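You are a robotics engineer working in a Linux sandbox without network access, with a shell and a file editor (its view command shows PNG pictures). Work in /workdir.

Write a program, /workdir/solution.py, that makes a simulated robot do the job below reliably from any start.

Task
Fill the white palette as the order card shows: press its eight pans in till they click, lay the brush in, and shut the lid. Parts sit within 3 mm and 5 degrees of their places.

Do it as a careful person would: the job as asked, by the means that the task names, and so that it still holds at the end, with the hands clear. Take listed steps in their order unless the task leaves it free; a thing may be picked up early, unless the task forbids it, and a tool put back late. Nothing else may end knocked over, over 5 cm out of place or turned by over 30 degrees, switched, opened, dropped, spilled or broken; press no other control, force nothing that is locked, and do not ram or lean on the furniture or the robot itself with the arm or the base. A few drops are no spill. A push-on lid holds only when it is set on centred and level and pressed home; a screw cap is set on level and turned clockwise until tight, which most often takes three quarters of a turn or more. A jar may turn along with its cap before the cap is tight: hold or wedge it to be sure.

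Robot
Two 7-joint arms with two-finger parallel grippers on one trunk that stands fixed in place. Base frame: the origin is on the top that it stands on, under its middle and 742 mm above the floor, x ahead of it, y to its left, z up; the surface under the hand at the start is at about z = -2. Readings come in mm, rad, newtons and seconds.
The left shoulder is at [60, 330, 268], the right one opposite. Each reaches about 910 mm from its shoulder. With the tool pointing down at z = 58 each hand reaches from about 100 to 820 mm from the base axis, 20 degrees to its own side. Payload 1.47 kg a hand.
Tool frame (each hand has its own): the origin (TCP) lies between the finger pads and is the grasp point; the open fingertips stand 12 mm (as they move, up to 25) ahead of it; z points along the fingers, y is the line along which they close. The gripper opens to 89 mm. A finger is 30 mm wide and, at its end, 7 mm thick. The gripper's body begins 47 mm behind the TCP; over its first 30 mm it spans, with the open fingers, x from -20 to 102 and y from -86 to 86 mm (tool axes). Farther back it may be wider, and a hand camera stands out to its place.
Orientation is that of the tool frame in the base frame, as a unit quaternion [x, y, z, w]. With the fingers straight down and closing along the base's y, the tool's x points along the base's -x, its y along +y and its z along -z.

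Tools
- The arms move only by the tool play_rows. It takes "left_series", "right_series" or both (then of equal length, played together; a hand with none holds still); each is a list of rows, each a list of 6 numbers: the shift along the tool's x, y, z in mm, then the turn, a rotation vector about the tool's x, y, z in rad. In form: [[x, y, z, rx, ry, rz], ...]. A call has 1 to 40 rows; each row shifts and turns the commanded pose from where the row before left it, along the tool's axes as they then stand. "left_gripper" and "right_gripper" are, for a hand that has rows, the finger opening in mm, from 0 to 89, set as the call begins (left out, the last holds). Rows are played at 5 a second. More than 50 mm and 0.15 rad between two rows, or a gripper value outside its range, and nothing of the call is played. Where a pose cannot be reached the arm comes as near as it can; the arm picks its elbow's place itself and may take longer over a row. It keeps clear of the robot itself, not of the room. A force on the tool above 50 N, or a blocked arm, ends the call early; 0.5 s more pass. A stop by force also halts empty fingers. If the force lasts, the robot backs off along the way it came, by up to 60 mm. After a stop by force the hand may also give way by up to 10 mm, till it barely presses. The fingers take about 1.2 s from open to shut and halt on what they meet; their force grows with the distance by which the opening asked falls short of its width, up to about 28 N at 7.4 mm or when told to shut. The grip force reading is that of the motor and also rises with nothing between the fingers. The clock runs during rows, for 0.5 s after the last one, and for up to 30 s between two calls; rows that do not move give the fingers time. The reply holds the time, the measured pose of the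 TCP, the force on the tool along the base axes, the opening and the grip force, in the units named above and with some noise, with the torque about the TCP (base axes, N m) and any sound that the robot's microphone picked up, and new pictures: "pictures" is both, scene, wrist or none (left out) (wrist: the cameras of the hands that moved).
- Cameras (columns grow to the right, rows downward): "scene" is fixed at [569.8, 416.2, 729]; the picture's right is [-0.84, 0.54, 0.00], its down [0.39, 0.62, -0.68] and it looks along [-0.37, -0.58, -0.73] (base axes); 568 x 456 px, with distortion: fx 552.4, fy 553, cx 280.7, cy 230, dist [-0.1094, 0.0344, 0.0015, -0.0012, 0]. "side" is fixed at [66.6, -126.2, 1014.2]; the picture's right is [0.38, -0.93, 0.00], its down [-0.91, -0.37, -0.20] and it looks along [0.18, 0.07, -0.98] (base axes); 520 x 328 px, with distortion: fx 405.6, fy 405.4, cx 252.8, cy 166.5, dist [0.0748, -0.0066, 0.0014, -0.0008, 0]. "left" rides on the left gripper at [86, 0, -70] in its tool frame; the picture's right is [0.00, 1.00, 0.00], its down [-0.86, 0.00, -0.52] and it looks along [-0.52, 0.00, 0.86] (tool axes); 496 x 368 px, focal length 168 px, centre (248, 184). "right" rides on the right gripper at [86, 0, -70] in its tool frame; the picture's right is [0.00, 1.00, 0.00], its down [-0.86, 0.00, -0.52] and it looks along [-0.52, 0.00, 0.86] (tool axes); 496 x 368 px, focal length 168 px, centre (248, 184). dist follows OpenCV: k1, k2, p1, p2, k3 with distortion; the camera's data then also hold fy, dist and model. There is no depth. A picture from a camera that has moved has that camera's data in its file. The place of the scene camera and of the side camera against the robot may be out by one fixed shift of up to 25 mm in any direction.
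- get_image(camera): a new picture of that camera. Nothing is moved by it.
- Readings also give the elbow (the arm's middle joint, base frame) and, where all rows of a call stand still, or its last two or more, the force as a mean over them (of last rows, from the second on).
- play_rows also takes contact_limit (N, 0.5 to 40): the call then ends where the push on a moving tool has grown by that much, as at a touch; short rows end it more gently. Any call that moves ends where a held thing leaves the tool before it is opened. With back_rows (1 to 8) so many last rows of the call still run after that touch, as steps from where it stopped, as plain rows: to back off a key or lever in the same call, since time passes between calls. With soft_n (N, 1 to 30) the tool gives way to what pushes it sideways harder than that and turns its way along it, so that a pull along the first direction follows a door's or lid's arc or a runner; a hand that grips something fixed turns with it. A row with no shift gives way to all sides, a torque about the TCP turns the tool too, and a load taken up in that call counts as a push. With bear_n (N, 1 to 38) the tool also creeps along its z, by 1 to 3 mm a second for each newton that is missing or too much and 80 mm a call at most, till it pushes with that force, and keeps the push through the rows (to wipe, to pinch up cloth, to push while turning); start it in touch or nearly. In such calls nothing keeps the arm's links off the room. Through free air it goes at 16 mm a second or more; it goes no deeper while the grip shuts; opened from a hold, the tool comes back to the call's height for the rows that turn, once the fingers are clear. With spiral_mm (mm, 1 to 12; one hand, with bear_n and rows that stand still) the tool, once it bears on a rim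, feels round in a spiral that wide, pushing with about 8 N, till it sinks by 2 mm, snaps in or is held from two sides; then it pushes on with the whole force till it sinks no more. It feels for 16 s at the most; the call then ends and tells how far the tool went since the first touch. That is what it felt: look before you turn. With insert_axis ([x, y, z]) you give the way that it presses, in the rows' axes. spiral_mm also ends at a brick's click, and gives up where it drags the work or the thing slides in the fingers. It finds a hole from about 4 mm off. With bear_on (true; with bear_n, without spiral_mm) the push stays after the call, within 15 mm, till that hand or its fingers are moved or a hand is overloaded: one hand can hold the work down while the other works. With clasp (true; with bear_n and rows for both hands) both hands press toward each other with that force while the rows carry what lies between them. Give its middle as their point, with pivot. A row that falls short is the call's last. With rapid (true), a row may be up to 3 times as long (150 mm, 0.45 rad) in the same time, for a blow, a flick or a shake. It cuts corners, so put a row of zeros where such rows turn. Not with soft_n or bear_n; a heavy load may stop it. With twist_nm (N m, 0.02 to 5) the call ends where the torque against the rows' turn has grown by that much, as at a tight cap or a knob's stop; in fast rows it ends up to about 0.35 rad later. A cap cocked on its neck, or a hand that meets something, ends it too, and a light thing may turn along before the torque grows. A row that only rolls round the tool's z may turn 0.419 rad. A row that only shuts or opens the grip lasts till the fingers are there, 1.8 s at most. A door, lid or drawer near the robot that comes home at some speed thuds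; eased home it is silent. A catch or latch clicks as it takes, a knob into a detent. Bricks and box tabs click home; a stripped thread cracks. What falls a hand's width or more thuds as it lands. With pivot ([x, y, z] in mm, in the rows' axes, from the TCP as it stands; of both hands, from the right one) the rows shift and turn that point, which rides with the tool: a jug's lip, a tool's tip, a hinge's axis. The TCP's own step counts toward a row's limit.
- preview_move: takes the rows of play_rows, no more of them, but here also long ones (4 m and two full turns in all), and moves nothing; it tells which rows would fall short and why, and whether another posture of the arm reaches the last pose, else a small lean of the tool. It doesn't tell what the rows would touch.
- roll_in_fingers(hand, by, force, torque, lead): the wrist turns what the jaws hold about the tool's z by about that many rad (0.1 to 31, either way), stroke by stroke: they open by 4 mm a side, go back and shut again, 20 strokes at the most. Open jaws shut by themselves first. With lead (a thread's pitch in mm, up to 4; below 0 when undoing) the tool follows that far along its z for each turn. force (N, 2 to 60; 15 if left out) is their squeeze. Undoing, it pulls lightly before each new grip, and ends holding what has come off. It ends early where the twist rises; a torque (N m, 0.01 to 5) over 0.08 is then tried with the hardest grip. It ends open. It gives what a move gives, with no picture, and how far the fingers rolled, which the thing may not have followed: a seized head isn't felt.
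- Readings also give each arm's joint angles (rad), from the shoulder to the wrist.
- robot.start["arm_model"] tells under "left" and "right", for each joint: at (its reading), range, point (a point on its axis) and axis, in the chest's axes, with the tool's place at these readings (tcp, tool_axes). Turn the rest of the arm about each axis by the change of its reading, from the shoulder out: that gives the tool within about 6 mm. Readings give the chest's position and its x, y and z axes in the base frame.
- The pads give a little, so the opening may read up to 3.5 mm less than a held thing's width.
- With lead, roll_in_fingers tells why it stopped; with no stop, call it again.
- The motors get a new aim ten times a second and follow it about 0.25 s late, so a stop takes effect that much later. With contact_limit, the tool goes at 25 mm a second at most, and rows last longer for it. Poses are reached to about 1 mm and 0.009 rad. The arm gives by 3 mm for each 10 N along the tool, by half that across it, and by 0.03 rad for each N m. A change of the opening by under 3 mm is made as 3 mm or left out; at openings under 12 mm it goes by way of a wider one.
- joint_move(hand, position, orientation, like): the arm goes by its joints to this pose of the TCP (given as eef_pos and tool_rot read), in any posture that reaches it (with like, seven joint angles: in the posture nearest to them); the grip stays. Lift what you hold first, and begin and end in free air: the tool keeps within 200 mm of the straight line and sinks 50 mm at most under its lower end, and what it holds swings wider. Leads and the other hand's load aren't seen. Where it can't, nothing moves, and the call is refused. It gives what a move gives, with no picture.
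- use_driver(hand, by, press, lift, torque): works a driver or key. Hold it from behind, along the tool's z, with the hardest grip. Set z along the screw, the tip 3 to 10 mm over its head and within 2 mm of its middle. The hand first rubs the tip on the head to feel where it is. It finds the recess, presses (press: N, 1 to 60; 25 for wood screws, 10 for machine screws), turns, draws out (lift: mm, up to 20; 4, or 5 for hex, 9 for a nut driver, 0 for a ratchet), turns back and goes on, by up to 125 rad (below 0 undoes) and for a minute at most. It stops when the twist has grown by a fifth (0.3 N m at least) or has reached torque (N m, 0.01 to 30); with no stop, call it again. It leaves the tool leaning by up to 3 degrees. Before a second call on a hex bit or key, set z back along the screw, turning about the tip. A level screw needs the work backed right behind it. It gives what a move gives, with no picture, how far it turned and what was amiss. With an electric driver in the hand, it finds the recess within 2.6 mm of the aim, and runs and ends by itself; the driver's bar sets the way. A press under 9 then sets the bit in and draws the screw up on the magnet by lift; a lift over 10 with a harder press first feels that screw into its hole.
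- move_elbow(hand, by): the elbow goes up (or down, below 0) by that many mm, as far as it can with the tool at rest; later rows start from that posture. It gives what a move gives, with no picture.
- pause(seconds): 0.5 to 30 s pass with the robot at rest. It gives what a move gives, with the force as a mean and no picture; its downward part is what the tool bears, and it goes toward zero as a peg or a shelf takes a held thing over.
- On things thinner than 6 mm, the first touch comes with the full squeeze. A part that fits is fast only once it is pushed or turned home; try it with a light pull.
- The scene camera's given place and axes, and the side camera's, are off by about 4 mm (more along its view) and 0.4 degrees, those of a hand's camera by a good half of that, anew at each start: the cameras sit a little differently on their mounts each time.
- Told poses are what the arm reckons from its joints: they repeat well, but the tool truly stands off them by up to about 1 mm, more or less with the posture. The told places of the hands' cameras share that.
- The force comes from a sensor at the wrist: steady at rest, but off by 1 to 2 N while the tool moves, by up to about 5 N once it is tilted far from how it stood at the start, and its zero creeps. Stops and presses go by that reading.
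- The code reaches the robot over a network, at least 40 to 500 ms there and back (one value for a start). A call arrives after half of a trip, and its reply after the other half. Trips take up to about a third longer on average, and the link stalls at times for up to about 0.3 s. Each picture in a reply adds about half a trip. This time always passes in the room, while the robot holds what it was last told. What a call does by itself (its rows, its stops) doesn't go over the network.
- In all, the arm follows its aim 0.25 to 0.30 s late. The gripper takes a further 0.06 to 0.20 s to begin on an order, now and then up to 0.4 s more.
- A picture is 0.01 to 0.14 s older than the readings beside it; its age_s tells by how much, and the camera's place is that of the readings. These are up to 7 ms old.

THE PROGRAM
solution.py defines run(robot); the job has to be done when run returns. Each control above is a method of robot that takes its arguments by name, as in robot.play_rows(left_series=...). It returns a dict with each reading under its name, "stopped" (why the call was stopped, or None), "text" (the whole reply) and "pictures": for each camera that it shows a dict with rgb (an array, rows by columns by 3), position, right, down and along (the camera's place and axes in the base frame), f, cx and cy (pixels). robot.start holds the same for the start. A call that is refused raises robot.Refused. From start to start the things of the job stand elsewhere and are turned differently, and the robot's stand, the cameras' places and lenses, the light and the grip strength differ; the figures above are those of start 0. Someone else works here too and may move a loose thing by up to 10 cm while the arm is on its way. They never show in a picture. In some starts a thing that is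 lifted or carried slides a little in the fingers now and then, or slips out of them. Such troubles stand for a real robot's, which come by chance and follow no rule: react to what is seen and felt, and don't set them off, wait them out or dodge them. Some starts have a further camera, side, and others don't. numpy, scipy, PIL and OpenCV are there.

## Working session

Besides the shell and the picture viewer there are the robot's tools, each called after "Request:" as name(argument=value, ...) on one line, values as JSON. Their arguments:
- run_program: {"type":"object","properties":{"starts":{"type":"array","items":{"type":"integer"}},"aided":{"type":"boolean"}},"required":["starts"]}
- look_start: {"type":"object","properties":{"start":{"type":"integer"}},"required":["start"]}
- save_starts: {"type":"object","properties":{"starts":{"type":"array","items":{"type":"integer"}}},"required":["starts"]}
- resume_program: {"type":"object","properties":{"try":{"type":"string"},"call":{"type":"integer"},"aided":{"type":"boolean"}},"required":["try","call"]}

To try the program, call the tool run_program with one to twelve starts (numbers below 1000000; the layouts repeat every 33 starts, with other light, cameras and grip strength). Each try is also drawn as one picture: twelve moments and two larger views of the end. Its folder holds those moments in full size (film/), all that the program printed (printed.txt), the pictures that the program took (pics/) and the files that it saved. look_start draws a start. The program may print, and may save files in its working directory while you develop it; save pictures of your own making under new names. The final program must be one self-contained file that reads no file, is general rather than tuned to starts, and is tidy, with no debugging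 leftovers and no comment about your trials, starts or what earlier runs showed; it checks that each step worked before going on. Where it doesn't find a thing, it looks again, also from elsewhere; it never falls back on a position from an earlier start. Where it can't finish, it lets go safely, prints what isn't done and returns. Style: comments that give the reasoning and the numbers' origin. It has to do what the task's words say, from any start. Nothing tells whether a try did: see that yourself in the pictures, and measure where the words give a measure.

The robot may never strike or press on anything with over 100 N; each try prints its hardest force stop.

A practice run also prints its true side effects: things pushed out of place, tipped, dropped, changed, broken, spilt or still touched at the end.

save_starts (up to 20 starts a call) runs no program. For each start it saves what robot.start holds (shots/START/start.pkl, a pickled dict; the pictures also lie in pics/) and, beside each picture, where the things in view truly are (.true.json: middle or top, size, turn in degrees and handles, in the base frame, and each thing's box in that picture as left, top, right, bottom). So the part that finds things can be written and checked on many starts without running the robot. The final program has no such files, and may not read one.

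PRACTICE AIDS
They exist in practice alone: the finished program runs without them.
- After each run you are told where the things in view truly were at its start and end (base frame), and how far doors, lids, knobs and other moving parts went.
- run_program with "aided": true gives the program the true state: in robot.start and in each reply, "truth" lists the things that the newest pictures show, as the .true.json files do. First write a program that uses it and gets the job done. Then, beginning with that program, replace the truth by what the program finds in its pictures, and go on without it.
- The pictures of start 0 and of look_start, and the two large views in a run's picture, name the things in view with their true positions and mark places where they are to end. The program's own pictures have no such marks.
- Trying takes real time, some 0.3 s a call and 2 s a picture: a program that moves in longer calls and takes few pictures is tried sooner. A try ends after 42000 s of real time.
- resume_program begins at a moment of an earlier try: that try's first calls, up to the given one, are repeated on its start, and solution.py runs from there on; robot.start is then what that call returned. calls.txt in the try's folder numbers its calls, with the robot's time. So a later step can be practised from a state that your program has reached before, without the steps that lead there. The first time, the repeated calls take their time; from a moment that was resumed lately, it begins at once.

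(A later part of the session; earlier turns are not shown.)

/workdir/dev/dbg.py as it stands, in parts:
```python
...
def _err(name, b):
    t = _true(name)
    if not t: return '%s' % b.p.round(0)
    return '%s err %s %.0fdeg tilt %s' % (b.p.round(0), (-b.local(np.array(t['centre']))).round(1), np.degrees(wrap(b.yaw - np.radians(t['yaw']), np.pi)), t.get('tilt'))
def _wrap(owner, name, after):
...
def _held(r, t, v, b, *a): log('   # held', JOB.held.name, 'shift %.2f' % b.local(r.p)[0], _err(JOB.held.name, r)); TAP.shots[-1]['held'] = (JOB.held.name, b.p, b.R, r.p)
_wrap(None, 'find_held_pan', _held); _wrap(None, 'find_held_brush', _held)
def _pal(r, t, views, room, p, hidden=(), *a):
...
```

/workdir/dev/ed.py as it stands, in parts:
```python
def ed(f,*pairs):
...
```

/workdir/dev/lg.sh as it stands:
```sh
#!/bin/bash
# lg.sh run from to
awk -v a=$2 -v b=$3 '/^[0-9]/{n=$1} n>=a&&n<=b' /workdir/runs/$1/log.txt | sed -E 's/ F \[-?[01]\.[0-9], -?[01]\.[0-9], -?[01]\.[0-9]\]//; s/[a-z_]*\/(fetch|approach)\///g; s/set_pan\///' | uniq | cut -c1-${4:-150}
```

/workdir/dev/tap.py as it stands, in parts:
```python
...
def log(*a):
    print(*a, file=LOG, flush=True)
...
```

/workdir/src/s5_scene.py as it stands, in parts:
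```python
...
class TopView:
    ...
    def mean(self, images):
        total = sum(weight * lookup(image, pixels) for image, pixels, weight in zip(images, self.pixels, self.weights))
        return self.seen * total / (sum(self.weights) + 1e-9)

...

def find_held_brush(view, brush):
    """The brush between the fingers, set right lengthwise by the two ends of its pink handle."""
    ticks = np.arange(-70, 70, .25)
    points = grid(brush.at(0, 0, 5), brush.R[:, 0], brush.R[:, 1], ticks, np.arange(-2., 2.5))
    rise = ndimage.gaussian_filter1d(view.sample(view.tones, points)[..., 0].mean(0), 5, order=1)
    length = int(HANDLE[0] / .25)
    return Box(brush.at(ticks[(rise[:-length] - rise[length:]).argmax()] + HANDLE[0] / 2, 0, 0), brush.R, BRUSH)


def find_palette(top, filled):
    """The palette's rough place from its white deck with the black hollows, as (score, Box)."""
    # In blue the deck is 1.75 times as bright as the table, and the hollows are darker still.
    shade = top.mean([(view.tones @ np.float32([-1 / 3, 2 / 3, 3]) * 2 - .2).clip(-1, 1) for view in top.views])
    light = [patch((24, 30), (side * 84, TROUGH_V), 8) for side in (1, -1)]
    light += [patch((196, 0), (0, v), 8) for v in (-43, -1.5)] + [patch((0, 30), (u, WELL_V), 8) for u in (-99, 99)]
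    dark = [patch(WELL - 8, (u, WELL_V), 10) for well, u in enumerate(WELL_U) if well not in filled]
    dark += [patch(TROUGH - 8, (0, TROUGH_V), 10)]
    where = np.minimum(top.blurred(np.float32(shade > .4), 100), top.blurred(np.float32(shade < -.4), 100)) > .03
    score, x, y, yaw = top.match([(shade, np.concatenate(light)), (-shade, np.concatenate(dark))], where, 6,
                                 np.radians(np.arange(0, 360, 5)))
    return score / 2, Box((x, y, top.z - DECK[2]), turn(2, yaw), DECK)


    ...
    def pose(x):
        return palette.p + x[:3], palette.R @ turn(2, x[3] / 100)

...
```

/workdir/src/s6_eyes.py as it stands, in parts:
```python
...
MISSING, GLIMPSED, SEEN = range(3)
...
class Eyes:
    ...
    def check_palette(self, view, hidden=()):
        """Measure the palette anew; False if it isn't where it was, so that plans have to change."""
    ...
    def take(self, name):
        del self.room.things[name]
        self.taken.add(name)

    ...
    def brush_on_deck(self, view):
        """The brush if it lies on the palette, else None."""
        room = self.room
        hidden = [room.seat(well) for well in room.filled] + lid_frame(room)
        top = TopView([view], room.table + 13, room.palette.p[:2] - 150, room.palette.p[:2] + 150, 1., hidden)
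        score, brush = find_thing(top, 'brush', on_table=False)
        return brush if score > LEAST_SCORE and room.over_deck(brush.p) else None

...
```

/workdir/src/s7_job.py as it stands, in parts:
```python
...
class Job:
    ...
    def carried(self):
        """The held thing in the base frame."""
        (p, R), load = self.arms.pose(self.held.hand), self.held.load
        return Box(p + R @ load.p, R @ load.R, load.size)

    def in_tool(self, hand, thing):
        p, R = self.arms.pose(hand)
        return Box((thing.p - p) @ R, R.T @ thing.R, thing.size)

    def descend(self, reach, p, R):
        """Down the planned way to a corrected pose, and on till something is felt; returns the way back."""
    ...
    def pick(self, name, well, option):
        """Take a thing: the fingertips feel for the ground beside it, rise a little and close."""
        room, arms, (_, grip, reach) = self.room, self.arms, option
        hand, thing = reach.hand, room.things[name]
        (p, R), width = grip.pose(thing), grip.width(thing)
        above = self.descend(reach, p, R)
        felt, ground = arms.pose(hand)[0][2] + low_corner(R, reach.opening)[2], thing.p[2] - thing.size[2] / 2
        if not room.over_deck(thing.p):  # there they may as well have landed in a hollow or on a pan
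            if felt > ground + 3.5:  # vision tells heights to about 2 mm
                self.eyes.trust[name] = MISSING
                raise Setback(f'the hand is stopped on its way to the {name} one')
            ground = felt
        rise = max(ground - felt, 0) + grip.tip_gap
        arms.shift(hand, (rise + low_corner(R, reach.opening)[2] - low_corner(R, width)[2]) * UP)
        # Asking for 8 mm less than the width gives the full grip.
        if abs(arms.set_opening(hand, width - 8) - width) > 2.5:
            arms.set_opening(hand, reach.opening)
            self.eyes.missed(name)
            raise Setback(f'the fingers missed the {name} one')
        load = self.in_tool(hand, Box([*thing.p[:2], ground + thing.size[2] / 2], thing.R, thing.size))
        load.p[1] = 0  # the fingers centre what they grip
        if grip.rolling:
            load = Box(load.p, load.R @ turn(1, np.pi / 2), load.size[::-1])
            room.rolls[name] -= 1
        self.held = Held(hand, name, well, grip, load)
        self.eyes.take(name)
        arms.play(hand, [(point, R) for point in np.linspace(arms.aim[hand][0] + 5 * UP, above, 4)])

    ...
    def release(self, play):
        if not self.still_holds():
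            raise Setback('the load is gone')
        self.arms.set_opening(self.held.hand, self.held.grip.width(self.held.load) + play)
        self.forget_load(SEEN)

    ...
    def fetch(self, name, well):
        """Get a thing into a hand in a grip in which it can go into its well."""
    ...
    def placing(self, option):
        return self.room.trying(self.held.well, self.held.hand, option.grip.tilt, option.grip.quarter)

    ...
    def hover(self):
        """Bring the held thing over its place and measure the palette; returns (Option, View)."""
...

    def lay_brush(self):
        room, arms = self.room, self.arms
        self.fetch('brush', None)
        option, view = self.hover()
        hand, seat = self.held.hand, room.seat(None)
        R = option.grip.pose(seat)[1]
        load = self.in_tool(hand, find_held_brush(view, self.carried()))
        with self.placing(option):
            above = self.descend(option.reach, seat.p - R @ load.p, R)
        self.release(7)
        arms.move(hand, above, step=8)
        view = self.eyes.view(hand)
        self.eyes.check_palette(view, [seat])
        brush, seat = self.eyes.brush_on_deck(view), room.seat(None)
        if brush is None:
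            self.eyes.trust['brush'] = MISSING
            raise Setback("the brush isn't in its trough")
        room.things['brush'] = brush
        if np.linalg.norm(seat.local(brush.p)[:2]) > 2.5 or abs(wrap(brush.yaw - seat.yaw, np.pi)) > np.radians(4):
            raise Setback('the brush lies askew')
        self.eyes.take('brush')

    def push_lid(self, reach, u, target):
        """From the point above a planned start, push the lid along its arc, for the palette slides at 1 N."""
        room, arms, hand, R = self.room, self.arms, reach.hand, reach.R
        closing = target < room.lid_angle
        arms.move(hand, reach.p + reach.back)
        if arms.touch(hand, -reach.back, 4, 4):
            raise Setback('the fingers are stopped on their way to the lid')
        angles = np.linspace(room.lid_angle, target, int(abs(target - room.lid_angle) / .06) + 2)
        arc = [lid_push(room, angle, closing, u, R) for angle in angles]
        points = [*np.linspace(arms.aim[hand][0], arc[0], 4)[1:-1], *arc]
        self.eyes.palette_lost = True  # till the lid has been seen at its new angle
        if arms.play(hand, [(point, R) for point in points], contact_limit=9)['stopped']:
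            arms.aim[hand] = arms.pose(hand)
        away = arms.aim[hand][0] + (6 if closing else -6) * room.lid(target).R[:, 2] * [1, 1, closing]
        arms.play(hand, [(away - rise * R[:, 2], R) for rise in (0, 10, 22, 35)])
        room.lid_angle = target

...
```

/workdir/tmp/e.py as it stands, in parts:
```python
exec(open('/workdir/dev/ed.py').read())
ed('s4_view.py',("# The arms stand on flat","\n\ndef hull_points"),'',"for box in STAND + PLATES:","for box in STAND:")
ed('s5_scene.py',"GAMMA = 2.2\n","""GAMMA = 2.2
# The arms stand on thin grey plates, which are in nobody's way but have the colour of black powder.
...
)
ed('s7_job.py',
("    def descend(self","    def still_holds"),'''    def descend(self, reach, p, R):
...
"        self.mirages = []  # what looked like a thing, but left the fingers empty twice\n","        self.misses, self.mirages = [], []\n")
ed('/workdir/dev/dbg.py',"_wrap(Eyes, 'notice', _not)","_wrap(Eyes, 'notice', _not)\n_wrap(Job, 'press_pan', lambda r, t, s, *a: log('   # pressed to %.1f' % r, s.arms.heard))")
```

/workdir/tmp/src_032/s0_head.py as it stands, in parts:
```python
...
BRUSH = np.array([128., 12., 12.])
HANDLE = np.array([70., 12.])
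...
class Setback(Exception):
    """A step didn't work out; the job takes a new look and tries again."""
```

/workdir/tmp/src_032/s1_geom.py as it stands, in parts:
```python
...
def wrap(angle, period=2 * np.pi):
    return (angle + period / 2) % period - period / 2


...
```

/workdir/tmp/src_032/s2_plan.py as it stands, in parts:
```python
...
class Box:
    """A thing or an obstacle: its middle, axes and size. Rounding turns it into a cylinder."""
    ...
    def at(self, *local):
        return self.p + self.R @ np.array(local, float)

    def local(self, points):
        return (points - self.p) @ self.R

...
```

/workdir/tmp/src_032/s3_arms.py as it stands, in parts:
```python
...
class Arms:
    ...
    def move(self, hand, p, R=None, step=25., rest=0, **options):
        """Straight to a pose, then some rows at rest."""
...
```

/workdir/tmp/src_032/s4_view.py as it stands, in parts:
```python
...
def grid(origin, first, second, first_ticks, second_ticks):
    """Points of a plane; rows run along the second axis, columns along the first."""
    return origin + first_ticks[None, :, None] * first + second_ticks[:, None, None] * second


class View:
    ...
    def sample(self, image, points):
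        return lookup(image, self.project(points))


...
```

```bash
cd /workdir && python - <<'E'
exec(open('/workdir/dev/ed.py').read())
ed('s5_scene.py',("def find_held_brush(view, brush):","def find_palette("),'''def measure_brush(view, brush):
    """The brush set right lengthwise by its pink handle.

    Both ends serve to find that, but only the nearer one to measure: the other is seen at a flat angle.
    """
    ticks, length = np.arange(-70, 70, .25), int(HANDLE[0] / .25)
    toward = brush.R[:, 0] * np.sign(brush.local(view.origin)[0])
    points = grid(brush.at(0, 0, BRUSH[2] / 2), toward, brush.R[:, 1], ticks, np.arange(-2., 2.5))
    rise = ndimage.gaussian_filter1d(view.sample(view.tones, points)[..., 0].mean(0), 5, order=1)
    end = ticks[length + (rise[:-length] - rise[length:]).argmax()]
    end = ticks[np.where(abs(ticks - end) < 4, rise, np.inf).argmin()]
    return Box(brush.p + toward * (end - HANDLE[0] / 2), brush.R, BRUSH)


''')
ed('s7_job.py',("    def lay_brush(self):","    def push_lid("),'''    def check_brush(self, hand):
        room, view = self.room, self.eyes.view(hand)
        self.eyes.check_palette(view, [room.seat(None)])
        brush, seat = self.eyes.brush_on_deck(view), room.seat(None)
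        if brush is None:
            self.eyes.trust['brush'] = MISSING
            raise Setback("the brush isn't in its trough")
        room.things['brush'] = brush = measure_brush(view, brush)
        # The task allows 3 mm and 5 degrees, of which this measure may itself take up one each.
        if np.linalg.norm(seat.local(brush.p)[:2]) > 2 or abs(wrap(brush.yaw - seat.yaw, np.pi)) > np.radians(4):
            raise Setback('the brush lies askew')

    def lay_brush(self):
        self.fetch('brush', None)
        option, view = self.hover()
        hand, seat = self.held.hand, self.room.seat(None)
        R = option.grip.pose(seat)[1]
        load = self.in_tool(hand, measure_brush(view, self.carried()))
        with self.placing(option):
            above = self.descend(option.reach, seat.p - R @ load.p, R)
            self.release(7)
            self.arms.move(hand, above, step=8)
            self.check_brush(hand)
        self.eyes.take('brush')

''',"ground + 3.5:  # vision tells heights to about 2 mm","ground + 4.5:  # vision tells heights to within 3 mm")
ed('/workdir/dev/dbg.py',"_wrap(None, 'find_held_brush', _held)","_wrap(None, 'measure_brush', lambda r, t, v, b: _held(r, t, v, b) if JOB.held else log('   # laid', JOB.room.seat(None).local(r.p).round(1), _err('brush', r)))")
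E
dev/mk.sh; awk 'length>120{print FILENAME": "FNR": "length}' src/*
```

```text
2252 solution.py
src/s2_plan.py: 377: 123
src/s2_plan.py: 445: 144
src/s4_view.py: 37: 124
src/s4_view.py: 107: 122
src/s5_scene.py: 189: 124
src/s5_scene.py: 228: 125
src/s7_job.py: 389: 122
```

Request:
run_program(starts=[187,198,199,201,202,204,207,209], aided=true)

```text
start 187: the program ran to its end; ended at 1020 s after 531 calls; force stops 0; side effects: none; picture: runs/034_start187/film.png
truly, at the start (base frame, mm): refill palette middle [314.0, 142.0, 0.0], turned 97.0 degrees; double brush middle [400.0, -119.0, 0.0], turned 169.0 degrees; white eyeshadow pan middle [67.0, -123.0, -1.0], turned -55.0 degrees; pink eyeshadow pan middle [169.0, 404.0, -1.0], turned 90.0 degrees; gold eyeshadow pan middle [326.0, 491.0, -1.0], turned 118.0 degrees; orange eyeshadow pan middle [192.0, 13.0, -1.0], turned -26.0 degrees; teal eyeshadow pan middle [194.0, 230.0, -1.0], turned -67.0 degrees; brown eyeshadow pan middle [148.0, 298.0, -1.0], turned 157.0 degrees; purple eyeshadow pan middle [124.0, 44.0, -1.0], turned -19.0 degrees; black eyeshadow pan middle [219.0, 174.0, -1.0], turned -146.0 degrees; order card middle [538.0, 186.0, 126.0], turned -90.0 degrees; green eyeshadow pan middle [260.0, -43.0, -1.0], turned -88.0 degrees; refill palette lid middle [234.0, 132.0, 37.0], turned to 125.8 degrees (shut 0.0, open 135.0); carton of empty palettes middle [530.0, 646.0, 49.0], turned -94.0 degrees; carton of brushes middle [514.0, -264.0, 39.0], turned -79.0 degrees; brush stand middle [235.0, -153.0, 1.0], turned 0.0 degrees
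truly, at the end (base frame, mm): refill palette middle [315.0, 142.0, 0.0], turned 97.0 degrees; double brush middle [293.0, 139.0, 4.0], turned 97.0 degrees; white eyeshadow pan middle [347.0, 61.0, 3.0], turned -83.0 degrees; pink eyeshadow pan middle [344.0, 85.0, 3.0], turned 97.0 degrees; gold eyeshadow pan middle [341.0, 109.0, 3.0], turned 97.0 degrees; orange eyeshadow pan middle [338.0, 133.0, 3.0], turned -83.0 degrees; teal eyeshadow pan middle [336.0, 156.0, 3.0], turned 97.0 degrees; brown eyeshadow pan middle [333.0, 180.0, 3.0], turned -84.0 degrees; purple eyeshadow pan middle [330.0, 204.0, 3.0], turned 97.0 degrees; black eyeshadow pan middle [327.0, 228.0, 3.0], turned -83.0 degrees; blotter cup middle [238.0, 1167.0, 39.0], turned -70.0 degrees
truly, parts that move: refill palette lid turns from 0 (shut) to 135 (open) degrees: 125.8 at the start, -0 to 134.8 on the way, -0 at the end
stopped (left hand): the held thing left the tool; the commanded pose is now the [33, 190, 478]; the orange pan has slid in the fingers [187]; the lid isn't where it should be [318]; The palette is filled and shut. [531];
time 1019.9 cpu 68

start 198: the program ran to its end; ended at 670 s after 393 calls; force stops 0; side effects: none; picture: runs/034_start198/film.png
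truly, at the start (base frame, mm): refill palette middle [289.0, -228.0, -4.0], turned -176.0 degrees; double brush middle [52.0, -118.0, -4.0], turned 77.0 degrees; white eyeshadow pan middle [226.0, -122.0, -5.0], turned -5.0 degrees; pink eyeshadow pan middle [88.0, -3.0, -5.0], turned 3.0 degrees; gold eyeshadow pan middle [231.0, -19.0, -5.0], turned 76.0 degrees; orange eyeshadow pan middle [134.0, -131.0, -5.0], turned 146.0 degrees; teal eyeshadow pan middle [348.0, 65.0, -5.0], turned -42.0 degrees; brown eyeshadow pan middle [172.0, -47.0, -5.0], turned 2.0 degrees; purple eyeshadow pan middle [126.0, -236.0, -5.0], turned 33.0 degrees; black eyeshadow pan middle [117.0, 221.0, -5.0], turned 49.0 degrees; carton of brushes middle [494.0, -601.0, 35.0], turned -84.0 degrees; order card middle [581.0, -80.0, 123.0], turned -85.0 degrees; refill palette lid middle [295.0, -309.0, 33.0], turned to 125.8 degrees (shut 0.0, open 135.0); green eyeshadow pan middle [257.0, -361.0, -5.0], turned -93.0 degrees; brush stand middle [223.0, -469.0, -3.0], turned -5.0 degrees; blue eyeshadow pan middle [220.0, 43.0, -5.0], turned -96.0 degrees
truly, at the end (base frame, mm): refill palette middle [288.0, -229.0, -4.0], turned -175.0 degrees; double brush middle [291.0, -251.0, 0.0], turned -175.0 degrees; white eyeshadow pan middle [370.0, -200.0, -1.0], turned 5.0 degrees; pink eyeshadow pan middle [347.0, -202.0, -1.0], turned 5.0 degrees; gold eyeshadow pan middle [323.0, -204.0, -1.0], turned 5.0 degrees; orange eyeshadow pan middle [299.0, -206.0, -1.0], turned -176.0 degrees; teal eyeshadow pan middle [275.0, -208.0, -1.0], turned 5.0 degrees; brown eyeshadow pan middle [251.0, -210.0, -1.0], turned -175.0 degrees; purple eyeshadow pan middle [227.0, -211.0, -1.0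], turned -175.0 degrees; black eyeshadow pan middle [203.0, -213.0, -1.0], turned 5.0 degrees
truly, parts that move: refill palette lid turns from 0 (shut) to 135 (open) degrees: 125.8 at the start, -0 to 132.6 on the way, -0 at the end
The palette is filled and shut. [393];
time 669.8 cpu 39

start 199: the program ran to its end; ended at 659 s after 388 calls; force stops 0; side effects: none; picture: runs/034_start199/film.png
truly, at the start (base frame, mm): refill palette middle [349.0, -101.0, 0.0], turned 171.0 degrees; double brush middle [419.0, -581.0, 1.0], turned 156.0 degrees; white eyeshadow pan middle [284.0, -431.0, -1.0], turned -86.0 degrees; pink eyeshadow pan middle [97.0, -7.0, -1.0], turned 3.0 degrees; gold eyeshadow pan middle [254.0, 120.0, -1.0], turned 57.0 degrees; orange eyeshadow pan middle [215.0, -463.0, -1.0], turned 147.0 degrees; teal eyeshadow pan middle [317.0, 47.0, -1.0], turned 117.0 degrees; brown eyeshadow pan middle [140.0, -178.0, -1.0], turned 92.0 degrees; purple eyeshadow pan middle [196.0, -260.0, -1.0], turned 172.0 degrees; black eyeshadow pan middle [196.0, -74.0, -1.0], turned 45.0 degrees; brush stand middle [345.0, -545.0, 1.0], turned 7.0 degrees; refill palette lid middle [336.0, -181.0, 37.0], turned to 125.8 degrees (shut 0.0, open 135.0); carton of empty palettes middle [528.0, 312.0, 49.0], turned -88.0 degrees; order card middle [632.0, -211.0, 127.0], turned -80.0 degrees; blue eyeshadow pan middle [224.0, -10.0, -1.0], turned -85.0 degrees; green eyeshadow pan middle [334.0, -401.0, -1.0], turned -82.0 degrees
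truly, at the end (base frame, mm): refill palette middle [349.0, -101.0, 0.0], turned 171.0 degrees; double brush middle [345.0, -123.0, 4.0], turned 171.0 degrees; white eyeshadow pan middle [435.0, -91.0, 3.0], turned -9.0 degrees; pink eyeshadow pan middle [411.0, -88.0, 3.0], turned 171.0 degrees; gold eyeshadow pan middle [388.0, -84.0, 3.0], turned 171.0 degrees; orange eyeshadow pan middle [364.0, -80.0, 3.0], turned 171.0 degrees; teal eyeshadow pan middle [340.0, -77.0, 3.0], turned 171.0 degrees; brown eyeshadow pan middle [316.0, -73.0, 3.0], turned -9.0 degrees; purple eyeshadow pan middle [293.0, -70.0, 3.0], turned 171.0 degrees; black eyeshadow pan middle [269.0, -66.0, 3.0], turned -9.0 degrees
truly, parts that move: refill palette lid turns from 0 (shut) to 135 (open) degrees: 125.8 at the start, -0 to 135 on the way, -0 at the end
The palette is filled and shut. [388];
time 658.6 cpu 27

start 201: the program ran to its end; ended at 944 s after 535 calls; force stops 0; side effects: none; picture: runs/034_start201/film.png
truly, at the start (base frame, mm): refill palette middle [322.0, -35.0, 5.0], turned -57.0 degrees; double brush middle [305.0, -228.0, 5.0], turned -174.0 degrees; white eyeshadow pan middle [201.0, 118.0, 4.0], turned 21.0 degrees; pink eyeshadow pan middle [330.0, 188.0, 4.0], turned 172.0 degrees; gold eyeshadow pan middle [137.0, 210.0, 4.0], turned 142.0 degrees; orange eyeshadow pan middle [159.0, -89.0, 4.0], turned -122.0 degrees; teal eyeshadow pan middle [244.0, 352.0, 4.0], turned 154.0 degrees; brown eyeshadow pan middle [100.0, -11.0, 4.0], turned 56.0 degrees; purple eyeshadow pan middle [269.0, 118.0, 4.0], turned 98.0 degrees; black eyeshadow pan middle [319.0, 272.0, 4.0], turned 106.0 degrees; order card middle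 [581.0, 13.0, 132.0], turned -105.0 degrees; refill palette lid middle [390.0, 8.0, 42.0], turned to 125.8 degrees (shut 0.0, open 135.0); carton of empty palettes middle [652.0, 429.0, 54.0], turned -109.0 degrees; green eyeshadow pan middle [217.0, -169.0, 4.0], turned -103.0 degrees; blue eyeshadow pan middle [253.0, 235.0, 4.0], turned -106.0 degrees
truly, at the end (base frame, mm): refill palette middle [323.0, -36.0, 5.0], turned -57.0 degrees; double brush middle [341.0, -25.0, 9.0], turned 123.0 degrees; white eyeshadow pan middle [258.0, 22.0, 8.0], turned 123.0 degrees; pink eyeshadow pan middle [271.0, 2.0, 8.0], turned 123.0 degrees; gold eyeshadow pan middle [284.0, -18.0, 8.0], turned -57.0 degrees; orange eyeshadow pan middle [297.0, -39.0, 8.0], turned -57.0 degrees; teal eyeshadow pan middle [310.0, -59.0, 8.0], turned 123.0 degrees; brown eyeshadow pan middle [323.0, -79.0, 8.0], turned -57.0 degrees; purple eyeshadow pan middle [336.0, -99.0, 8.0], turned 123.0 degrees; black eyeshadow pan middle [349.0, -119.0, 8.0], turned -57.0 degrees
truly, parts that move: refill palette lid turns from 0 (shut) to 135 (open) degrees: 125.8 at the start, -0 to 135 on the way, -0 at the end
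the teal pan doesn't go into its well [215]; the hand is stopped on its way to the teal one [231, 239, 254, 264, '..6']; The palette is filled and shut. [535];
time 943.8 cpu 63

start 202: the program ran to its end; ended at 688 s after 408 calls; force stops 0; side effects: none; picture: runs/034_start202/film.png
truly, at the start (base frame, mm): refill palette middle [340.0, -194.0, 4.0], turned 142.0 degrees; double brush middle [419.0, -482.0, 4.0], turned 44.0 degrees; white eyeshadow pan middle [444.0, -399.0, 3.0], turned 55.0 degrees; pink eyeshadow pan middle [288.0, 74.0, 3.0], turned 119.0 degrees; gold eyeshadow pan middle [45.0, -138.0, 3.0], turned -18.0 degrees; orange eyeshadow pan middle [155.0, -225.0, 3.0], turned 149.0 degrees; teal eyeshadow pan middle [88.0, -65.0, 3.0], turned 158.0 degrees; brown eyeshadow pan middle [255.0, -602.0, 3.0], turned 78.0 degrees; purple eyeshadow pan middle [155.0, -461.0, 3.0], turned -95.0 degrees; black eyeshadow pan middle [162.0, -102.0, 3.0], turned -1.0 degrees; order card middle [584.0, -57.0, 130.0], turned -81.0 degrees; green eyeshadow pan middle [371.0, -438.0, 3.0], turned -76.0 degrees; refill palette lid middle [290.0, -257.0, 40.0], turned to 125.8 degrees (shut 0.0, open 135.0); brush stand middle [415.0, -550.0, 5.0], turned 16.0 degrees; blue eyeshadow pan middle [216.0, -63.0, 3.0], turned -79.0 degrees; carton of brushes middle [668.0, -598.0, 43.0], turned -67.0 degrees
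truly, at the end (base frame, mm): refill palette middle [340.0, -195.0, 4.0], turned 142.0 degrees; double brush middle [326.0, -212.0, 8.0], turned 142.0 degrees; white eyeshadow pan middle [420.0, -229.0, 7.0], turned -38.0 degrees; pink eyeshadow pan middle [401.0, -214.0, 7.0], turned 142.0 degrees; gold eyeshadow pan middle [383.0, -199.0, 7.0], turned -38.0 degrees; orange eyeshadow pan middle [364.0, -184.0, 7.0], turned 142.0 degrees; teal eyeshadow pan middle [345.0, -170.0, 7.0], turned 142.0 degrees; brown eyeshadow pan middle [326.0, -155.0, 7.0], turned 141.0 degrees; purple eyeshadow pan middle [307.0, -140.0, 7.0], turned -38.0 degrees; black eyeshadow pan middle [288.0, -125.0, 7.0], turned -38.0 degrees; blotter cup middle [81.0, 737.0, 43.0], turned -58.0 degrees; carton of blotters middle [393.0, 642.0, 48.0], turned -87.0 degrees; tester bottle middle [9.0, 1197.0, 40.0], turned -70.0 degrees
truly, parts that move: refill palette lid turns from 0 (shut) to 135 (open) degrees: 125.8 at the start, -0 to 129.8 on the way, -0 at the end
stopped in row 4 (right hand): the held thing left the tool; the commanded pose  [292]; The palette is filled and shut. [408];
time 687.5 cpu 39

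start 204: the program ran to its end; ended at 780 s after 400 calls; force stops 0; side effects: none; picture: runs/034_start204/film.png
truly, at the start (base frame, mm): refill palette middle [276.0, 109.0, 1.0], turned 3.0 degrees; double brush middle [411.0, -183.0, 1.0], turned 102.0 degrees; white eyeshadow pan middle [208.0, -5.0, 0.0], turned -129.0 degrees; pink eyeshadow pan middle [219.0, 232.0, 0.0], turned 49.0 degrees; gold eyeshadow pan middle [127.0, 39.0, 0.0], turned -60.0 degrees; orange eyeshadow pan middle [275.0, -6.0, 0.0], turned 124.0 degrees; teal eyeshadow pan middle [276.0, 395.0, 0.0], turned -41.0 degrees; brown eyeshadow pan middle [244.0, -130.0, 0.0], turned -68.0 degrees; purple eyeshadow pan middle [345.0, -354.0, 0.0], turned -63.0 degrees; black eyeshadow pan middle [22.0, 217.0, 0.0], turned 68.0 degrees; refill palette lid middle [272.0, 190.0, 38.0], turned to 125.8 degrees (shut 0.0, open 135.0); order card middle [554.0, 109.0, 128.0], turned -91.0 degrees; green eyeshadow pan middle [265.0, -215.0, 0.0], turned -85.0 degrees; carton of empty palettes middle [489.0, 490.0, 50.0], turned -91.0 degrees; blue eyeshadow pan middle [172.0, 181.0, 0.0], turned -88.0 degrees; carton of brushes middle [533.0, -419.0, 40.0], turned -76.0 degrees
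truly, at the end (base frame, mm): refill palette middle [277.0, 110.0, 1.0], turned 3.0 degrees; double brush middle [275.0, 131.0, 5.0], turned -177.0 degrees; white eyeshadow pan middle [194.0, 83.0, 4.0], turned -177.0 degrees; pink eyeshadow pan middle [218.0, 85.0, 4.0], turned 2.0 degrees; gold eyeshadow pan middle [242.0, 86.0, 4.0], turned 2.0 degrees; orange eyeshadow pan middle [266.0, 87.0, 4.0], turned -177.0 degrees; teal eyeshadow pan middle [290.0, 88.0, 4.0], turned -177.0 degrees; brown eyeshadow pan middle [314.0, 89.0, 4.0], turned 3.0 degrees; purple eyeshadow pan middle [338.0, 90.0, 4.0], turned -177.0 degrees; black eyeshadow pan middle [362.0, 91.0, 4.0], turned 2.0 degrees; blotter cup middle [164.0, 991.0, 40.0], turned -67.0 degrees; carton of blotters middle [458.0, 848.0, 45.0], turned -96.0 degrees
truly, parts that move: refill palette lid turns from 0 (shut) to 135 (open) degrees: 125.8 at the start, -0 to 129.6 on the way, -0 at the end
The palette is filled and shut. [400];
time 779.6 cpu 40

start 207: the program ran to its end; ended at 636 s after 352 calls; force stops 0; side effects: none; picture: runs/034_start207/film.png
truly, at the start (base frame, mm): refill palette middle [285.0, 184.0, 0.0], turned -72.0 degrees; double brush middle [117.0, -238.0, 0.0], turned -30.0 degrees; white eyeshadow pan middle [194.0, 14.0, -1.0], turned -153.0 degrees; pink eyeshadow pan middle [405.0, 450.0, -1.0], turned -66.0 degrees; gold eyeshadow pan middle [217.0, 478.0, -1.0], turned 27.0 degrees; orange eyeshadow pan middle [146.0, 174.0, -1.0], turned -9.0 degrees; teal eyeshadow pan middle [294.0, 342.0, -1.0], turned 128.0 degrees; brown eyeshadow pan middle [332.0, -64.0, -1.0], turned -30.0 degrees; purple eyeshadow pan middle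 [340.0, 30.0, -1.0], turned -71.0 degrees; black eyeshadow pan middle [325.0, 556.0, -1.0], turned -92.0 degrees; refill palette lid middle [362.0, 209.0, 37.0], turned to 125.8 degrees (shut 0.0, open 135.0); order card middle [590.0, 238.0, 127.0], turned -104.0 degrees; green eyeshadow pan middle [249.0, -39.0, -1.0], turned -96.0 degrees; blue eyeshadow pan middle [234.0, 367.0, -1.0], turned -99.0 degrees; carton of empty palettes middle [605.0, 609.0, 49.0], turned -102.0 degrees; brush stand middle [209.0, -144.0, 2.0], turned -8.0 degrees
truly, at the end (base frame, mm): refill palette middle [285.0, 185.0, 0.0], turned -72.0 degrees; double brush middle [117.0, -238.0, 0.0], turned -30.0 degrees; white eyeshadow pan middle [238.0, 258.0, 3.0], turned 108.0 degrees; pink eyeshadow pan middle [245.0, 236.0, 3.0], turned -72.0 degrees; gold eyeshadow pan middle [252.0, 213.0, 3.0], turned 108.0 degrees; orange eyeshadow pan middle [260.0, 190.0, 3.0], turned 108.0 degrees; teal eyeshadow pan middle [267.0, 167.0, 3.0], turned 108.0 degrees; brown eyeshadow pan middle [274.0, 144.0, 3.0], turned 108.0 degrees; purple eyeshadow pan middle [282.0, 121.0, 3.0], turned -73.0 degrees; black eyeshadow pan middle [289.0, 98.0, 3.0], turned -72.0 degrees
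truly, parts that move: refill palette lid turns from 0 (shut) to 135 (open) degrees: 125.8 at the start, 125.8 to 135 on the way, 135 at the end
the right arm falls short [297, 303, 316, 323, '..7']; Not done: the brush, the lid [352];
time 636.3 cpu 36

start 209: the program ran to its end; ended at 738 s after 429 calls; force stops 0; side effects: none; picture: runs/034_start209/film.png
truly, at the start (base frame, mm): refill palette middle [315.0, 198.0, 3.0], turned -171.0 degrees; double brush middle [225.0, -97.0, 13.0], turned 46.0 degrees; white eyeshadow pan middle [341.0, 79.0, 2.0], turned 15.0 degrees; pink eyeshadow pan middle [206.0, 394.0, 2.0], turned -160.0 degrees; gold eyeshadow pan middle [44.0, 175.0, 2.0], turned -1.0 degrees; orange eyeshadow pan middle [368.0, 301.0, 2.0], turned 64.0 degrees; teal eyeshadow pan middle [160.0, 255.0, 2.0], turned -46.0 degrees; brown eyeshadow pan middle [245.0, 16.0, 2.0], turned 104.0 degrees; purple eyeshadow pan middle [315.0, -273.0, 2.0], turned -75.0 degrees; black eyeshadow pan middle [213.0, 456.0, 2.0], turned -151.0 degrees; order card middle [584.0, 100.0, 129.0], turned -90.0 degrees; refill palette lid middle [327.0, 118.0, 40.0], turned to 125.8 degrees (shut 0.0, open 135.0); blue eyeshadow pan middle [182.0, 310.0, 2.0], turned -92.0 degrees; green eyeshadow pan middle [233.0, -92.0, 2.0], turned -80.0 degrees; carton of empty palettes middle [523.0, 593.0, 52.0], turned -95.0 degrees; carton of brushes middle [494.0, -317.0, 42.0], turned -80.0 degrees
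truly, at the end (base frame, mm): refill palette middle [316.0, 198.0, 3.0], turned -171.0 degrees; double brush middle [320.0, 176.0, 7.0], turned 8.0 degrees; white eyeshadow pan middle [396.0, 233.0, 6.0], turned -171.0 degrees; pink eyeshadow pan middle [372.0, 229.0, 6.0], turned -171.0 degrees; gold eyeshadow pan middle [348.0, 226.0, 6.0], turned -171.0 degrees; orange eyeshadow pan middle [325.0, 222.0, 6.0], turned -171.0 degrees; teal eyeshadow pan middle [301.0, 219.0, 6.0], turned 9.0 degrees; brown eyeshadow pan middle [277.0, 215.0, 6.0], turned -171.0 degrees; purple eyeshadow pan middle [253.0, 211.0, 6.0], turned 9.0 degrees; black eyeshadow pan middle [230.0, 208.0, 6.0], turned -171.0 degrees; blotter cup middle [239.0, 1119.0, 42.0], turned -71.0 degrees
truly, parts that move: refill palette lid turns from 0 (shut) to 135 (open) degrees: 125.8 at the start, -0 to 134.4 on the way, -0 at the end
the hand is stopped on its way to the brush one [335, 348, 356, 369]; The palette is filled and shut. [429];
time 737.9 cpu 42
```

```bash
cd /workdir && dev/lg.sh 034_start207 288 352 330 | grep -v "swing"
```

```text
288 513.9 fill/press_pan/press r [236.3, 264.2, 33.5] F [-2.3, -5.1, 21.0] w 0.0
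289 515.4 fill/press_pan/press r [236.1, 263.9, 32.4] F [-1.9, -5.4, 22.4] w 0.0 heard: snap
290 517.1 fill/press_pan/press r [235.9, 262.2, 35.0] w 0.0
   # pressed to 14.1 heard: snap
291 518.5 fill/set_pan r [239.9, 263.8, 70.0] w 0.0
   # plan brush c5.01 r q2 t0.65 s22 ASIDE open26 lid 127 0.6s
294 525.2 approach/set_opening r [72.4, -211.0, 56.5] w 25.8
295 lies_as_planned/inspect get_image r
   # notice stand:2:5
296 527.0 pick/descend r [73.1, -213.3, 56.4] w 25.8
297 528.7 pick/descend/touch r [76.9, -215.5, 50.2] w 25.8 right hand out of reach, approached as far as the arm can: row 4 (row 4: the arm would meet the robot's body; short by 4.0 mm and 0.0 rad)
   !! Setback: the right arm falls short
298 530.4 recover/back_off r [56.0, -204.1, 81.9] w 25.8
   # plan brush c5.98 r q2 t-0.62 s-22 ASIDE open26 lid 127 1.3s
301 lies_as_planned/inspect get_image r
   # notice brush:2:7 stand:2:19
302 538.7 pick/descend r [155.0, -259.2, 56.9] w 25.8
303 539.8 pick/descend/touch r [155.0, -259.3, 56.9] w 25.8 right hand out of reach, approached as far as the arm can: row 1 (row 1: the arm would meet the robot's body; short by 3.0 mm and 0.0 rad)
   !! Setback: the right arm falls short
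304 541.5 recover/back_off r [174.9, -271.3, 89.1] w 25.8
   # plan brush c6.16 r q0 t-0.62 s-22 ASIDE open26 lid 127 1.2s
307 lies_as_planned/inspect get_image r
   # notice brush:2:11 stand:1:20
   # plan brush c5.58 r q0 t0.65 s22 ASIDE open26 lid 127 0.9s
312 lies_as_planned/inspect get_image r
   # notice brush:2:2 stand:2:4
   # plan brush c6.85 r q0 t0.80 s22 ASIDE open26 lid 127 1.7s
314 lies_as_planned/inspect get_image r
315 562.3 pick/descend r [166.0, -265.8, 51.3] w 25.8
316 564.5 pick/descend/touch r [153.3, -258.0, 37.4] w 25.8 right hand out of reach, approached as far as the arm can: row 7 (row 7: the arm would meet the robot's body; short by 4.0 mm and 0.0 rad)
   !! Setback: the right arm falls short
317 566.3 recover/back_off r [178.2, -273.2, 65.1] w 25.8
   # plan brush c7.22 r q0 t-0.62 s-22 ASIDE open26 lid 127 1.3s
321 lies_as_planned/inspect get_image r
   # notice brush:2:4 stand:1:21
322 575.4 pick/descend r [77.2, -214.8, 57.0] w 25.8
323 576.9 pick/descend/touch r [79.7, -216.0, 53.3] w 25.8 right hand out of reach, approached as far as the arm can: row 3 (row 3: the arm would meet the robot's body; short by 4.0 mm and 0.0 rad)
   !! Setback: the right arm falls short
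324 578.5 recover/back_off r [58.9, -204.7, 85.8] w 25.8
   # plan brush c7.33 r q0 t0.65 s22 ASIDE open26 lid 127 1.5s
328 lies_as_planned/inspect get_image r
   # notice brush:2:2 stand:2:4
329 588.3 pick/descend r [160.4, -262.4, 56.4] w 25.8
330 589.8 pick/descend/touch r [157.9, -261.1, 52.5] w 25.8 right hand out of reach, approached as far as the arm can: row 3 (row 3: the arm would meet the robot's body; short by 4.0 mm and 0.0 rad)
   !! Setback: the right arm falls short
331 591.5 recover/back_off r [179.0, -273.7, 84.8] w 25.8
   # plan brush c8.83 r q2 t0.80 s22 ASIDE open26 lid 127 1.4s
337 lies_as_planned/inspect get_image r
338 606.2 pick/descend r [66.6, -209.3, 51.5] w 25.8
339 609.1 pick/descend/touch r [83.3, -218.7, 32.6] w 25.8 right hand out of reach, approached as far as the arm can: row 8 (row 8: the arm would meet the robot's body; short by 4.0 mm and 0.0 rad)
   !! Setback: the right arm falls short
340 610.7 recover/back_off r [58.7, -204.7, 60.8] w 25.8
   # plan brush c9.89 r q0 t0.65 s22 ASIDE open26 lid 127 1.5s
347 lies_as_planned/inspect get_image r
348 627.6 pick/descend r [160.3, -262.6, 55.9] w 25.8
349 629.0 pick/descend/touch r [157.6, -260.7, 52.8] w 25.8 right hand out of reach, approached as far as the arm can: row 3 (row 3: the arm would meet the robot's body; short by 4.0 mm and 0.0 rad)
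   !! Setback: the right arm falls short
350 630.7 withdraw/back_off r [178.6, -272.9, 84.2] w 25.8
   !! Not done: the brush, the lid
```

```bash
cd /workdir && dev/lg.sh 034_start201 178 300 150 | grep -v "swing\|feel_into_well [lr]\|descend [lr]\|get_image\|set_opening"
```

```text
178 318.2 fill/pick/descend/touch l [210.8, 129.4, 22.2] w 48.1 TOUCH
179 319.2 fill/pick l [210.8, 129.6, 26.3] w 48.1
181 322.3 fill/pick l [210.8, 129.9, 66.8] w 35.9
   # palette [322.29 -35.68  -0.54] -56.96 moved [-0.21 -0.05  0.42] err [-0.1 -0.3  1. ]
   # held teal shift -2.30 [308. -56.  49.] err [-7.2  0.4 -6.9] 4deg tilt 31
185 329.8 fill/insert/descend/touch l [312.7, -54.6, 41.3] w 35.9
186 331.5 fill/insert/descend/touch l [312.6, -54.3, 37.2] w 35.9 TOUCH
   # palette [322.29 -35.64  -0.64] -56.94 moved [-0.04  0.02 -0.1 ] err [-0.2 -0.3  0.9]
   # held teal shift -2.70 [312. -53.  12.] err [-9.3 -0.1 -9.6] 4deg tilt 31
189 334.7 fill/insert/feel_into_well/touch l [311.1, -59.1, 40.9] w 35.9 TOUCH
191 337.2 fill/insert/feel_into_well/touch l [310.3, -58.7, 40.5] w 35.9 TOUCH
193 339.8 fill/insert/feel_into_well/touch l [310.7, -59.9, 41.0] w 35.9 TOUCH
195 342.5 fill/insert/feel_into_well/touch l [310.3, -57.9, 39.0] w 35.9 TOUCH
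197 345.2 fill/insert/feel_into_well/touch l [311.7, -58.8, 40.8] w 35.9 TOUCH
199 347.9 fill/insert/feel_into_well/touch l [309.4, -58.4, 39.2] w 35.9 TOUCH
201 350.7 fill/insert/feel_into_well/touch l [312.7, -59.2, 41.0] w 35.9 TOUCH
203 353.3 fill/insert/feel_into_well/touch l [309.3, -58.5, 39.1] w 35.9 TOUCH
205 356.1 fill/insert/feel_into_well/touch l [310.2, -58.4, 39.4] w 35.9 TOUCH
207 358.8 fill/insert/feel_into_well/touch l [311.1, -59.2, 40.2] w 35.9 TOUCH
209 361.6 fill/insert/feel_into_well/touch l [310.9, -57.5, 38.1] w 35.9 TOUCH
211 364.6 fill/insert/feel_into_well/touch l [310.7, -58.6, 39.3] w 35.9 TOUCH
213 367.1 fill/insert/feel_into_well/touch l [310.3, -59.1, 39.4] w 35.5 TOUCH
215 369.9 fill/insert/feel_into_well/touch l [311.9, -59.7, 40.2] w 35.5 TOUCH
   # feel teal False tries 14 at tool xyz [ 1.3  -0.61 -2.99] target [310.68 -58.95  37.21]
   !! Setback: the teal pan doesn't go into its well
216 371.5 recover/back_off l [311.5, -59.8, 80.9] w 35.5
   # aside c0.30 l q0 t0.00 s4 final open44 [179. 106.  28.] 0.5s
219 377.3 recover/lay_aside/descend/touch l [179.3, 106.4, 33.4] w 35.5
220 378.4 recover/lay_aside/descend/touch l [179.3, 106.4, 33.3] w 35.5 TOUCH
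222 381.1 recover/lay_aside l [179.3, 106.4, 68.7] w 44.0
   # plan teal c0.30 r q0 t0.00 s4 final open48 lid 128 0.2s
   # notice teal:2:3
230 401.1 fill/pick/descend/touch r [178.1, 107.3, 33.2] w 48.1
231 402.6 fill/pick/descend/touch r [178.4, 108.1, 31.6] w 48.5 TOUCH
   !! Setback: the hand is stopped on its way to the teal one
232 404.2 recover/back_off r [177.8, 108.1, 71.6] w 48.1
   # plan teal c1.00 r q2 t0.00 s-4 final open48 lid 128 0.2s
238 415.5 fill/pick/descend/touch r [182.0, 102.5, 32.9] w 48.1
239 416.9 fill/pick/descend/touch r [182.2, 103.0, 31.9] w 48.1 TOUCH
   !! Setback: the hand is stopped on its way to the teal one
240 418.5 recover/back_off r [182.0, 102.0, 71.8] w 48.1
   # plan teal c1.30 l q0 t-0.25 s0 final open48 lid 128 0.7s
   # plan teal c1.01 l q0 t-0.25 s0 final open48 lid 128 0.3s
253 445.2 fill/pick/descend/touch l [180.0, 104.4, 35.4] w 48.1
254 446.5 fill/pick/descend/touch l [180.3, 104.1, 34.8] w 48.5 TOUCH
   !! Setback: the hand is stopped on its way to the teal one
255 448.0 recover/back_off l [180.0, 104.6, 75.5] w 48.1
   # notice teal:2:1
   # plan teal c1.85 l q0 t0.00 s0 ASIDE open48 lid 128 0.8s
   # plan teal c1.85 l q0 t0.25 s0 final open48 lid 128 0.8s
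263 464.5 fill/pick/descend/touch l [180.0, 104.9, 35.8] w 48.1
264 465.8 fill/pick/descend/touch l [180.0, 104.7, 34.7] w 48.5 TOUCH
   !! Setback: the hand is stopped on its way to the teal one
265 467.4 recover/back_off l [179.7, 104.9, 75.3] w 48.1
   # plan teal c1.87 r q0 t0.25 s0 final open48 lid 128 1.0s
276 492.4 fill/pick/descend/touch r [181.4, 101.2, 35.8] w 48.1
277 493.8 fill/pick/descend/touch r [181.4, 101.9, 34.9] w 48.1 TOUCH
   !! Setback: the hand is stopped on its way to the teal one
278 495.3 recover/back_off r [181.4, 101.1, 75.4] w 48.1
   # plan teal c2.07 r q2 t-0.25 s0 final open48 lid 128 1.4s
284 506.8 fill/pick/descend/touch r [179.6, 103.1, 35.4] w 48.1
285 508.2 fill/pick/descend/touch r [179.6, 103.7, 34.8] w 48.1 TOUCH
   !! Setback: the hand is stopped on its way to the teal one
286 509.8 recover/back_off r [179.5, 103.3, 74.8] w 48.1
   # plan white c1.84 r q0 t0.00 s4 final open48 lid 128 0.7s
   # plan pink c0.00 r q0 t0.00 s-4 final open48 lid 128 0.3s
   # plan gold c0.59 r q2 t-0.25 s0 final open48 lid 128 0.4s
   # plan orange c0.00 r q0 t0.00 s-4 final open48 lid 128 0.3s
   # plan pink c0.00 r q0 t0.00 s-4 final open48 lid 128 0.3s
   # notice teal:0:0
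290 518.2 fill/pick/descend/touch r [326.1, 187.6, 33.1] w 48.1
291 521.1 fill/pick/descend/touch r [326.3, 188.5, 21.9] w 48.1 TOUCH
292 522.1 fill/pick r [326.0, 188.1, 26.1] w 48.1
294 525.7 fill/pick r [326.1, 188.4, 67.4] w 34.0
   # palette [321.71 -36.91  -1.08] -57.02 moved [ 0.75 -1.18 -0.45] err [-0.2 -0.9  0.4]
   # held pink shift 0.70 [270.   3.  50.] err [0.3 0.6 0.3] 0deg tilt 0
299 533.1 fill/insert/descend/touch r [271.7, 5.7, 39.8] w 34.0
300 535.0 fill/insert/descend/touch r [271.8, 6.2, 35.0] w 34.0 TOUCH
```

```bash
cd /workdir && dev/lg.sh 034_start209 322 385 150 | grep -v "swing\|descend [lr]\|get_image\|set_opening"; dev/lg.sh 034_start187 308 325 150 | grep -v "/swing "; grep -h "# laid" runs/034*/log.txt
```

```text
   # palette [316.53 197.58  -2.32] -171.44 moved [-0.59  1.    1.27] err [-0.4  1.   1.2]
   # lid seen 101 100.2
   # palette [316.56 197.53  -3.03] -171.41 moved [-0.02  0.06 -0.71] err [-0.4  1.   0.5]
   # lid seen 130 128.9
   # plan brush c0.21 l q0 t0.00 s0 final open26 lid 130 0.1s
   # notice brush:2:10
334 560.4 pick/descend/touch l [218.1, -103.8, 31.4] w 26.1
335 561.6 pick/descend/touch l [218.1, -103.7, 31.4] w 26.1 TOUCH
   !! Setback: the hand is stopped on its way to the brush one
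336 563.1 recover/back_off l [217.8, -103.7, 71.8] w 26.1
   # notice brush:2:3
   # plan brush c0.51 r q0 t0.00 s0 final open26 lid 130 0.1s
   # notice brush:2:6
347 587.3 pick/descend/touch r [220.8, -100.5, 31.4] F [0.0, -0.3, 2.4] w 26.1
348 588.7 pick/descend/touch r [220.7, -100.6, 31.4] w 26.1 TOUCH
   !! Setback: the hand is stopped on its way to the brush one
349 590.4 recover/back_off r [221.2, -100.9, 71.4] w 26.1
   # notice brush:2:1
   # plan brush c1.23 r q0 t0.25 s0 final open26 lid 130 0.2s
355 598.3 pick/descend/touch r [221.9, -99.5, 34.2] w 26.1
356 600.0 pick/descend/touch r [222.4, -99.0, 31.1] F [-0.3, -0.4, 2.1] w 26.1 TOUCH
   !! Setback: the hand is stopped on its way to the brush one
357 601.5 recover/back_off r [221.6, -100.2, 71.0] w 26.1
   # plan brush c1.51 l q2 t0.00 s0 final open26 lid 130 0.2s
   # notice brush:2:12
368 626.1 pick/descend/touch l [233.8, -87.6, 31.8] w 26.1
369 627.2 pick/descend/touch l [233.8, -87.3, 31.7] w 26.1 TOUCH
   !! Setback: the hand is stopped on its way to the brush one
370 628.8 recover/back_off l [233.9, -87.6, 71.8] w 26.1
   # notice brush:2:2 green:1:0
   # plan brush c4.25 l q2 t0.25 s-22 ASIDE open26 lid 130 0.6s
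   # notice brush:2:8
376 636.6 pick/descend/touch l [216.5, -105.1, 31.9] w 26.1
377 638.9 pick/descend/touch l [216.5, -104.1, 24.8] w 26.1 TOUCH
378 639.8 pick l [216.7, -104.0, 25.9] w 26.1
380 643.2 pick l [222.8, -97.7, 65.6] w 11.6
   # aside c1.90 l q2 t0.25 s-22 ASIDE open22 [ 302. -284.   27.] 4.8s
383 653.5 lay_aside/descend/touch l [301.0, -283.6, 33.0] w 11.6
384 655.8 lay_aside/descend/touch l [301.3, -283.6, 24.9] w 11.6 TOUCH
308 585.4 fill/press_pan/press r [334.1, 160.5, 35.0] w 0.0
   # pressed to 14.1 heard: snap
309 586.8 fill/set_pan r [329.6, 159.3, 68.5] w 0.0
   # plan brown c5.29 l q2 t-0.45 s-10 ASIDE open48 lid 126 2.8s
   # plan brown c5.29 l q2 t-0.45 s-10 ASIDE open48 lid 126 2.9s
   # lidplan 126 ('right', 0.04, 0, array([ 0.,  0., -1.])) 0.0s
311 fill/swing_lid/check_lid get_image r
   # palette [313.75 143.33  -6.52] -263.23 moved [ 0.87 -0.26  0.13] err [ 1.8 -0.3 -0. ]
   # lid seen 101 100.7
312 595.6 fill/swing_lid/push_lid r [276.1, 138.1, 148.6] w 0.0
313 598.6 fill/swing_lid/push_lid/touch r [276.1, 138.1, 108.4] w 0.0
314 601.9 fill/swing_lid/push_lid r [219.5, 131.5, 90.5] w 0.0
315 603.5 fill/swing_lid/push_lid r [224.5, 132.5, 126.3] w 0.0
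316 fill/swing_lid/check_lid get_image r
   # palette [314.08 142.8   -6.55] -263.12 moved [-0.57 -0.27 -0.03] err [ 1.1 -0.6 -0. ]
   # lid seen 117 129.9
   # plan brown c5.35 l q2 t-0.45 s-5 ASIDE open48 lid 126 3.4s
   # lidplan 126 ('right', 0.04, 0, array([ 0.,  0., -1.])) 0.0s
318 fill/swing_lid/check_lid get_image r
   # palette [314.   143.07  -6.62] -263.1 moved [ 0.28  0.05 -0.07] err [ 1.4 -0.5 -0.1]
   # lid seen 136 129.9
   !! Setback: the lid isn't where it should be
320 recover/seek_palette/look_at get_image r
322 recover/seek_palette/look_at get_image r
   # palette [313.56 140.96  -6.42] -263.24 moved [-2.04  0.7   0.2 ] err [-0.6  0.2  0.1]
   # lid seen 131 129.9
   # plan brown c3.34 l q2 t-0.45 s-10 ASIDE open48 lid 131 1.2s
   # laid [ 0.1 -0.7  0. ] [292. 139.   4.] err [-0.2  0.6  0.2] 0deg tilt 42
   # laid [-0.5 -0.6  0. ] [ 291. -251.    1.] err [-0.3 -0.3  0.9] 0deg tilt 10
   # laid [0.2 0.6 0. ] [ 345. -123.    5.] err [0.4 0.6 1. ] 0deg tilt 15
   # laid [0.7 0.3 0. ] [342. -25.  10.] err [ 0.  -0.5  0.6] 0deg tilt 0
   # laid [0.4 0.3 0. ] [ 326. -212.    8.] err [ 0.3  0.1 -0.3] -1deg tilt 15
   # laid [-0.8 -0.9  0. ] [274. 131.   6.] err [-0.7  0.2  0.6] -1deg tilt 10
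   # laid [-0.3 -0.1  0. ] [320. 176.   8.] err [-0.1 -0.1  0.7] 1deg tilt 15
```

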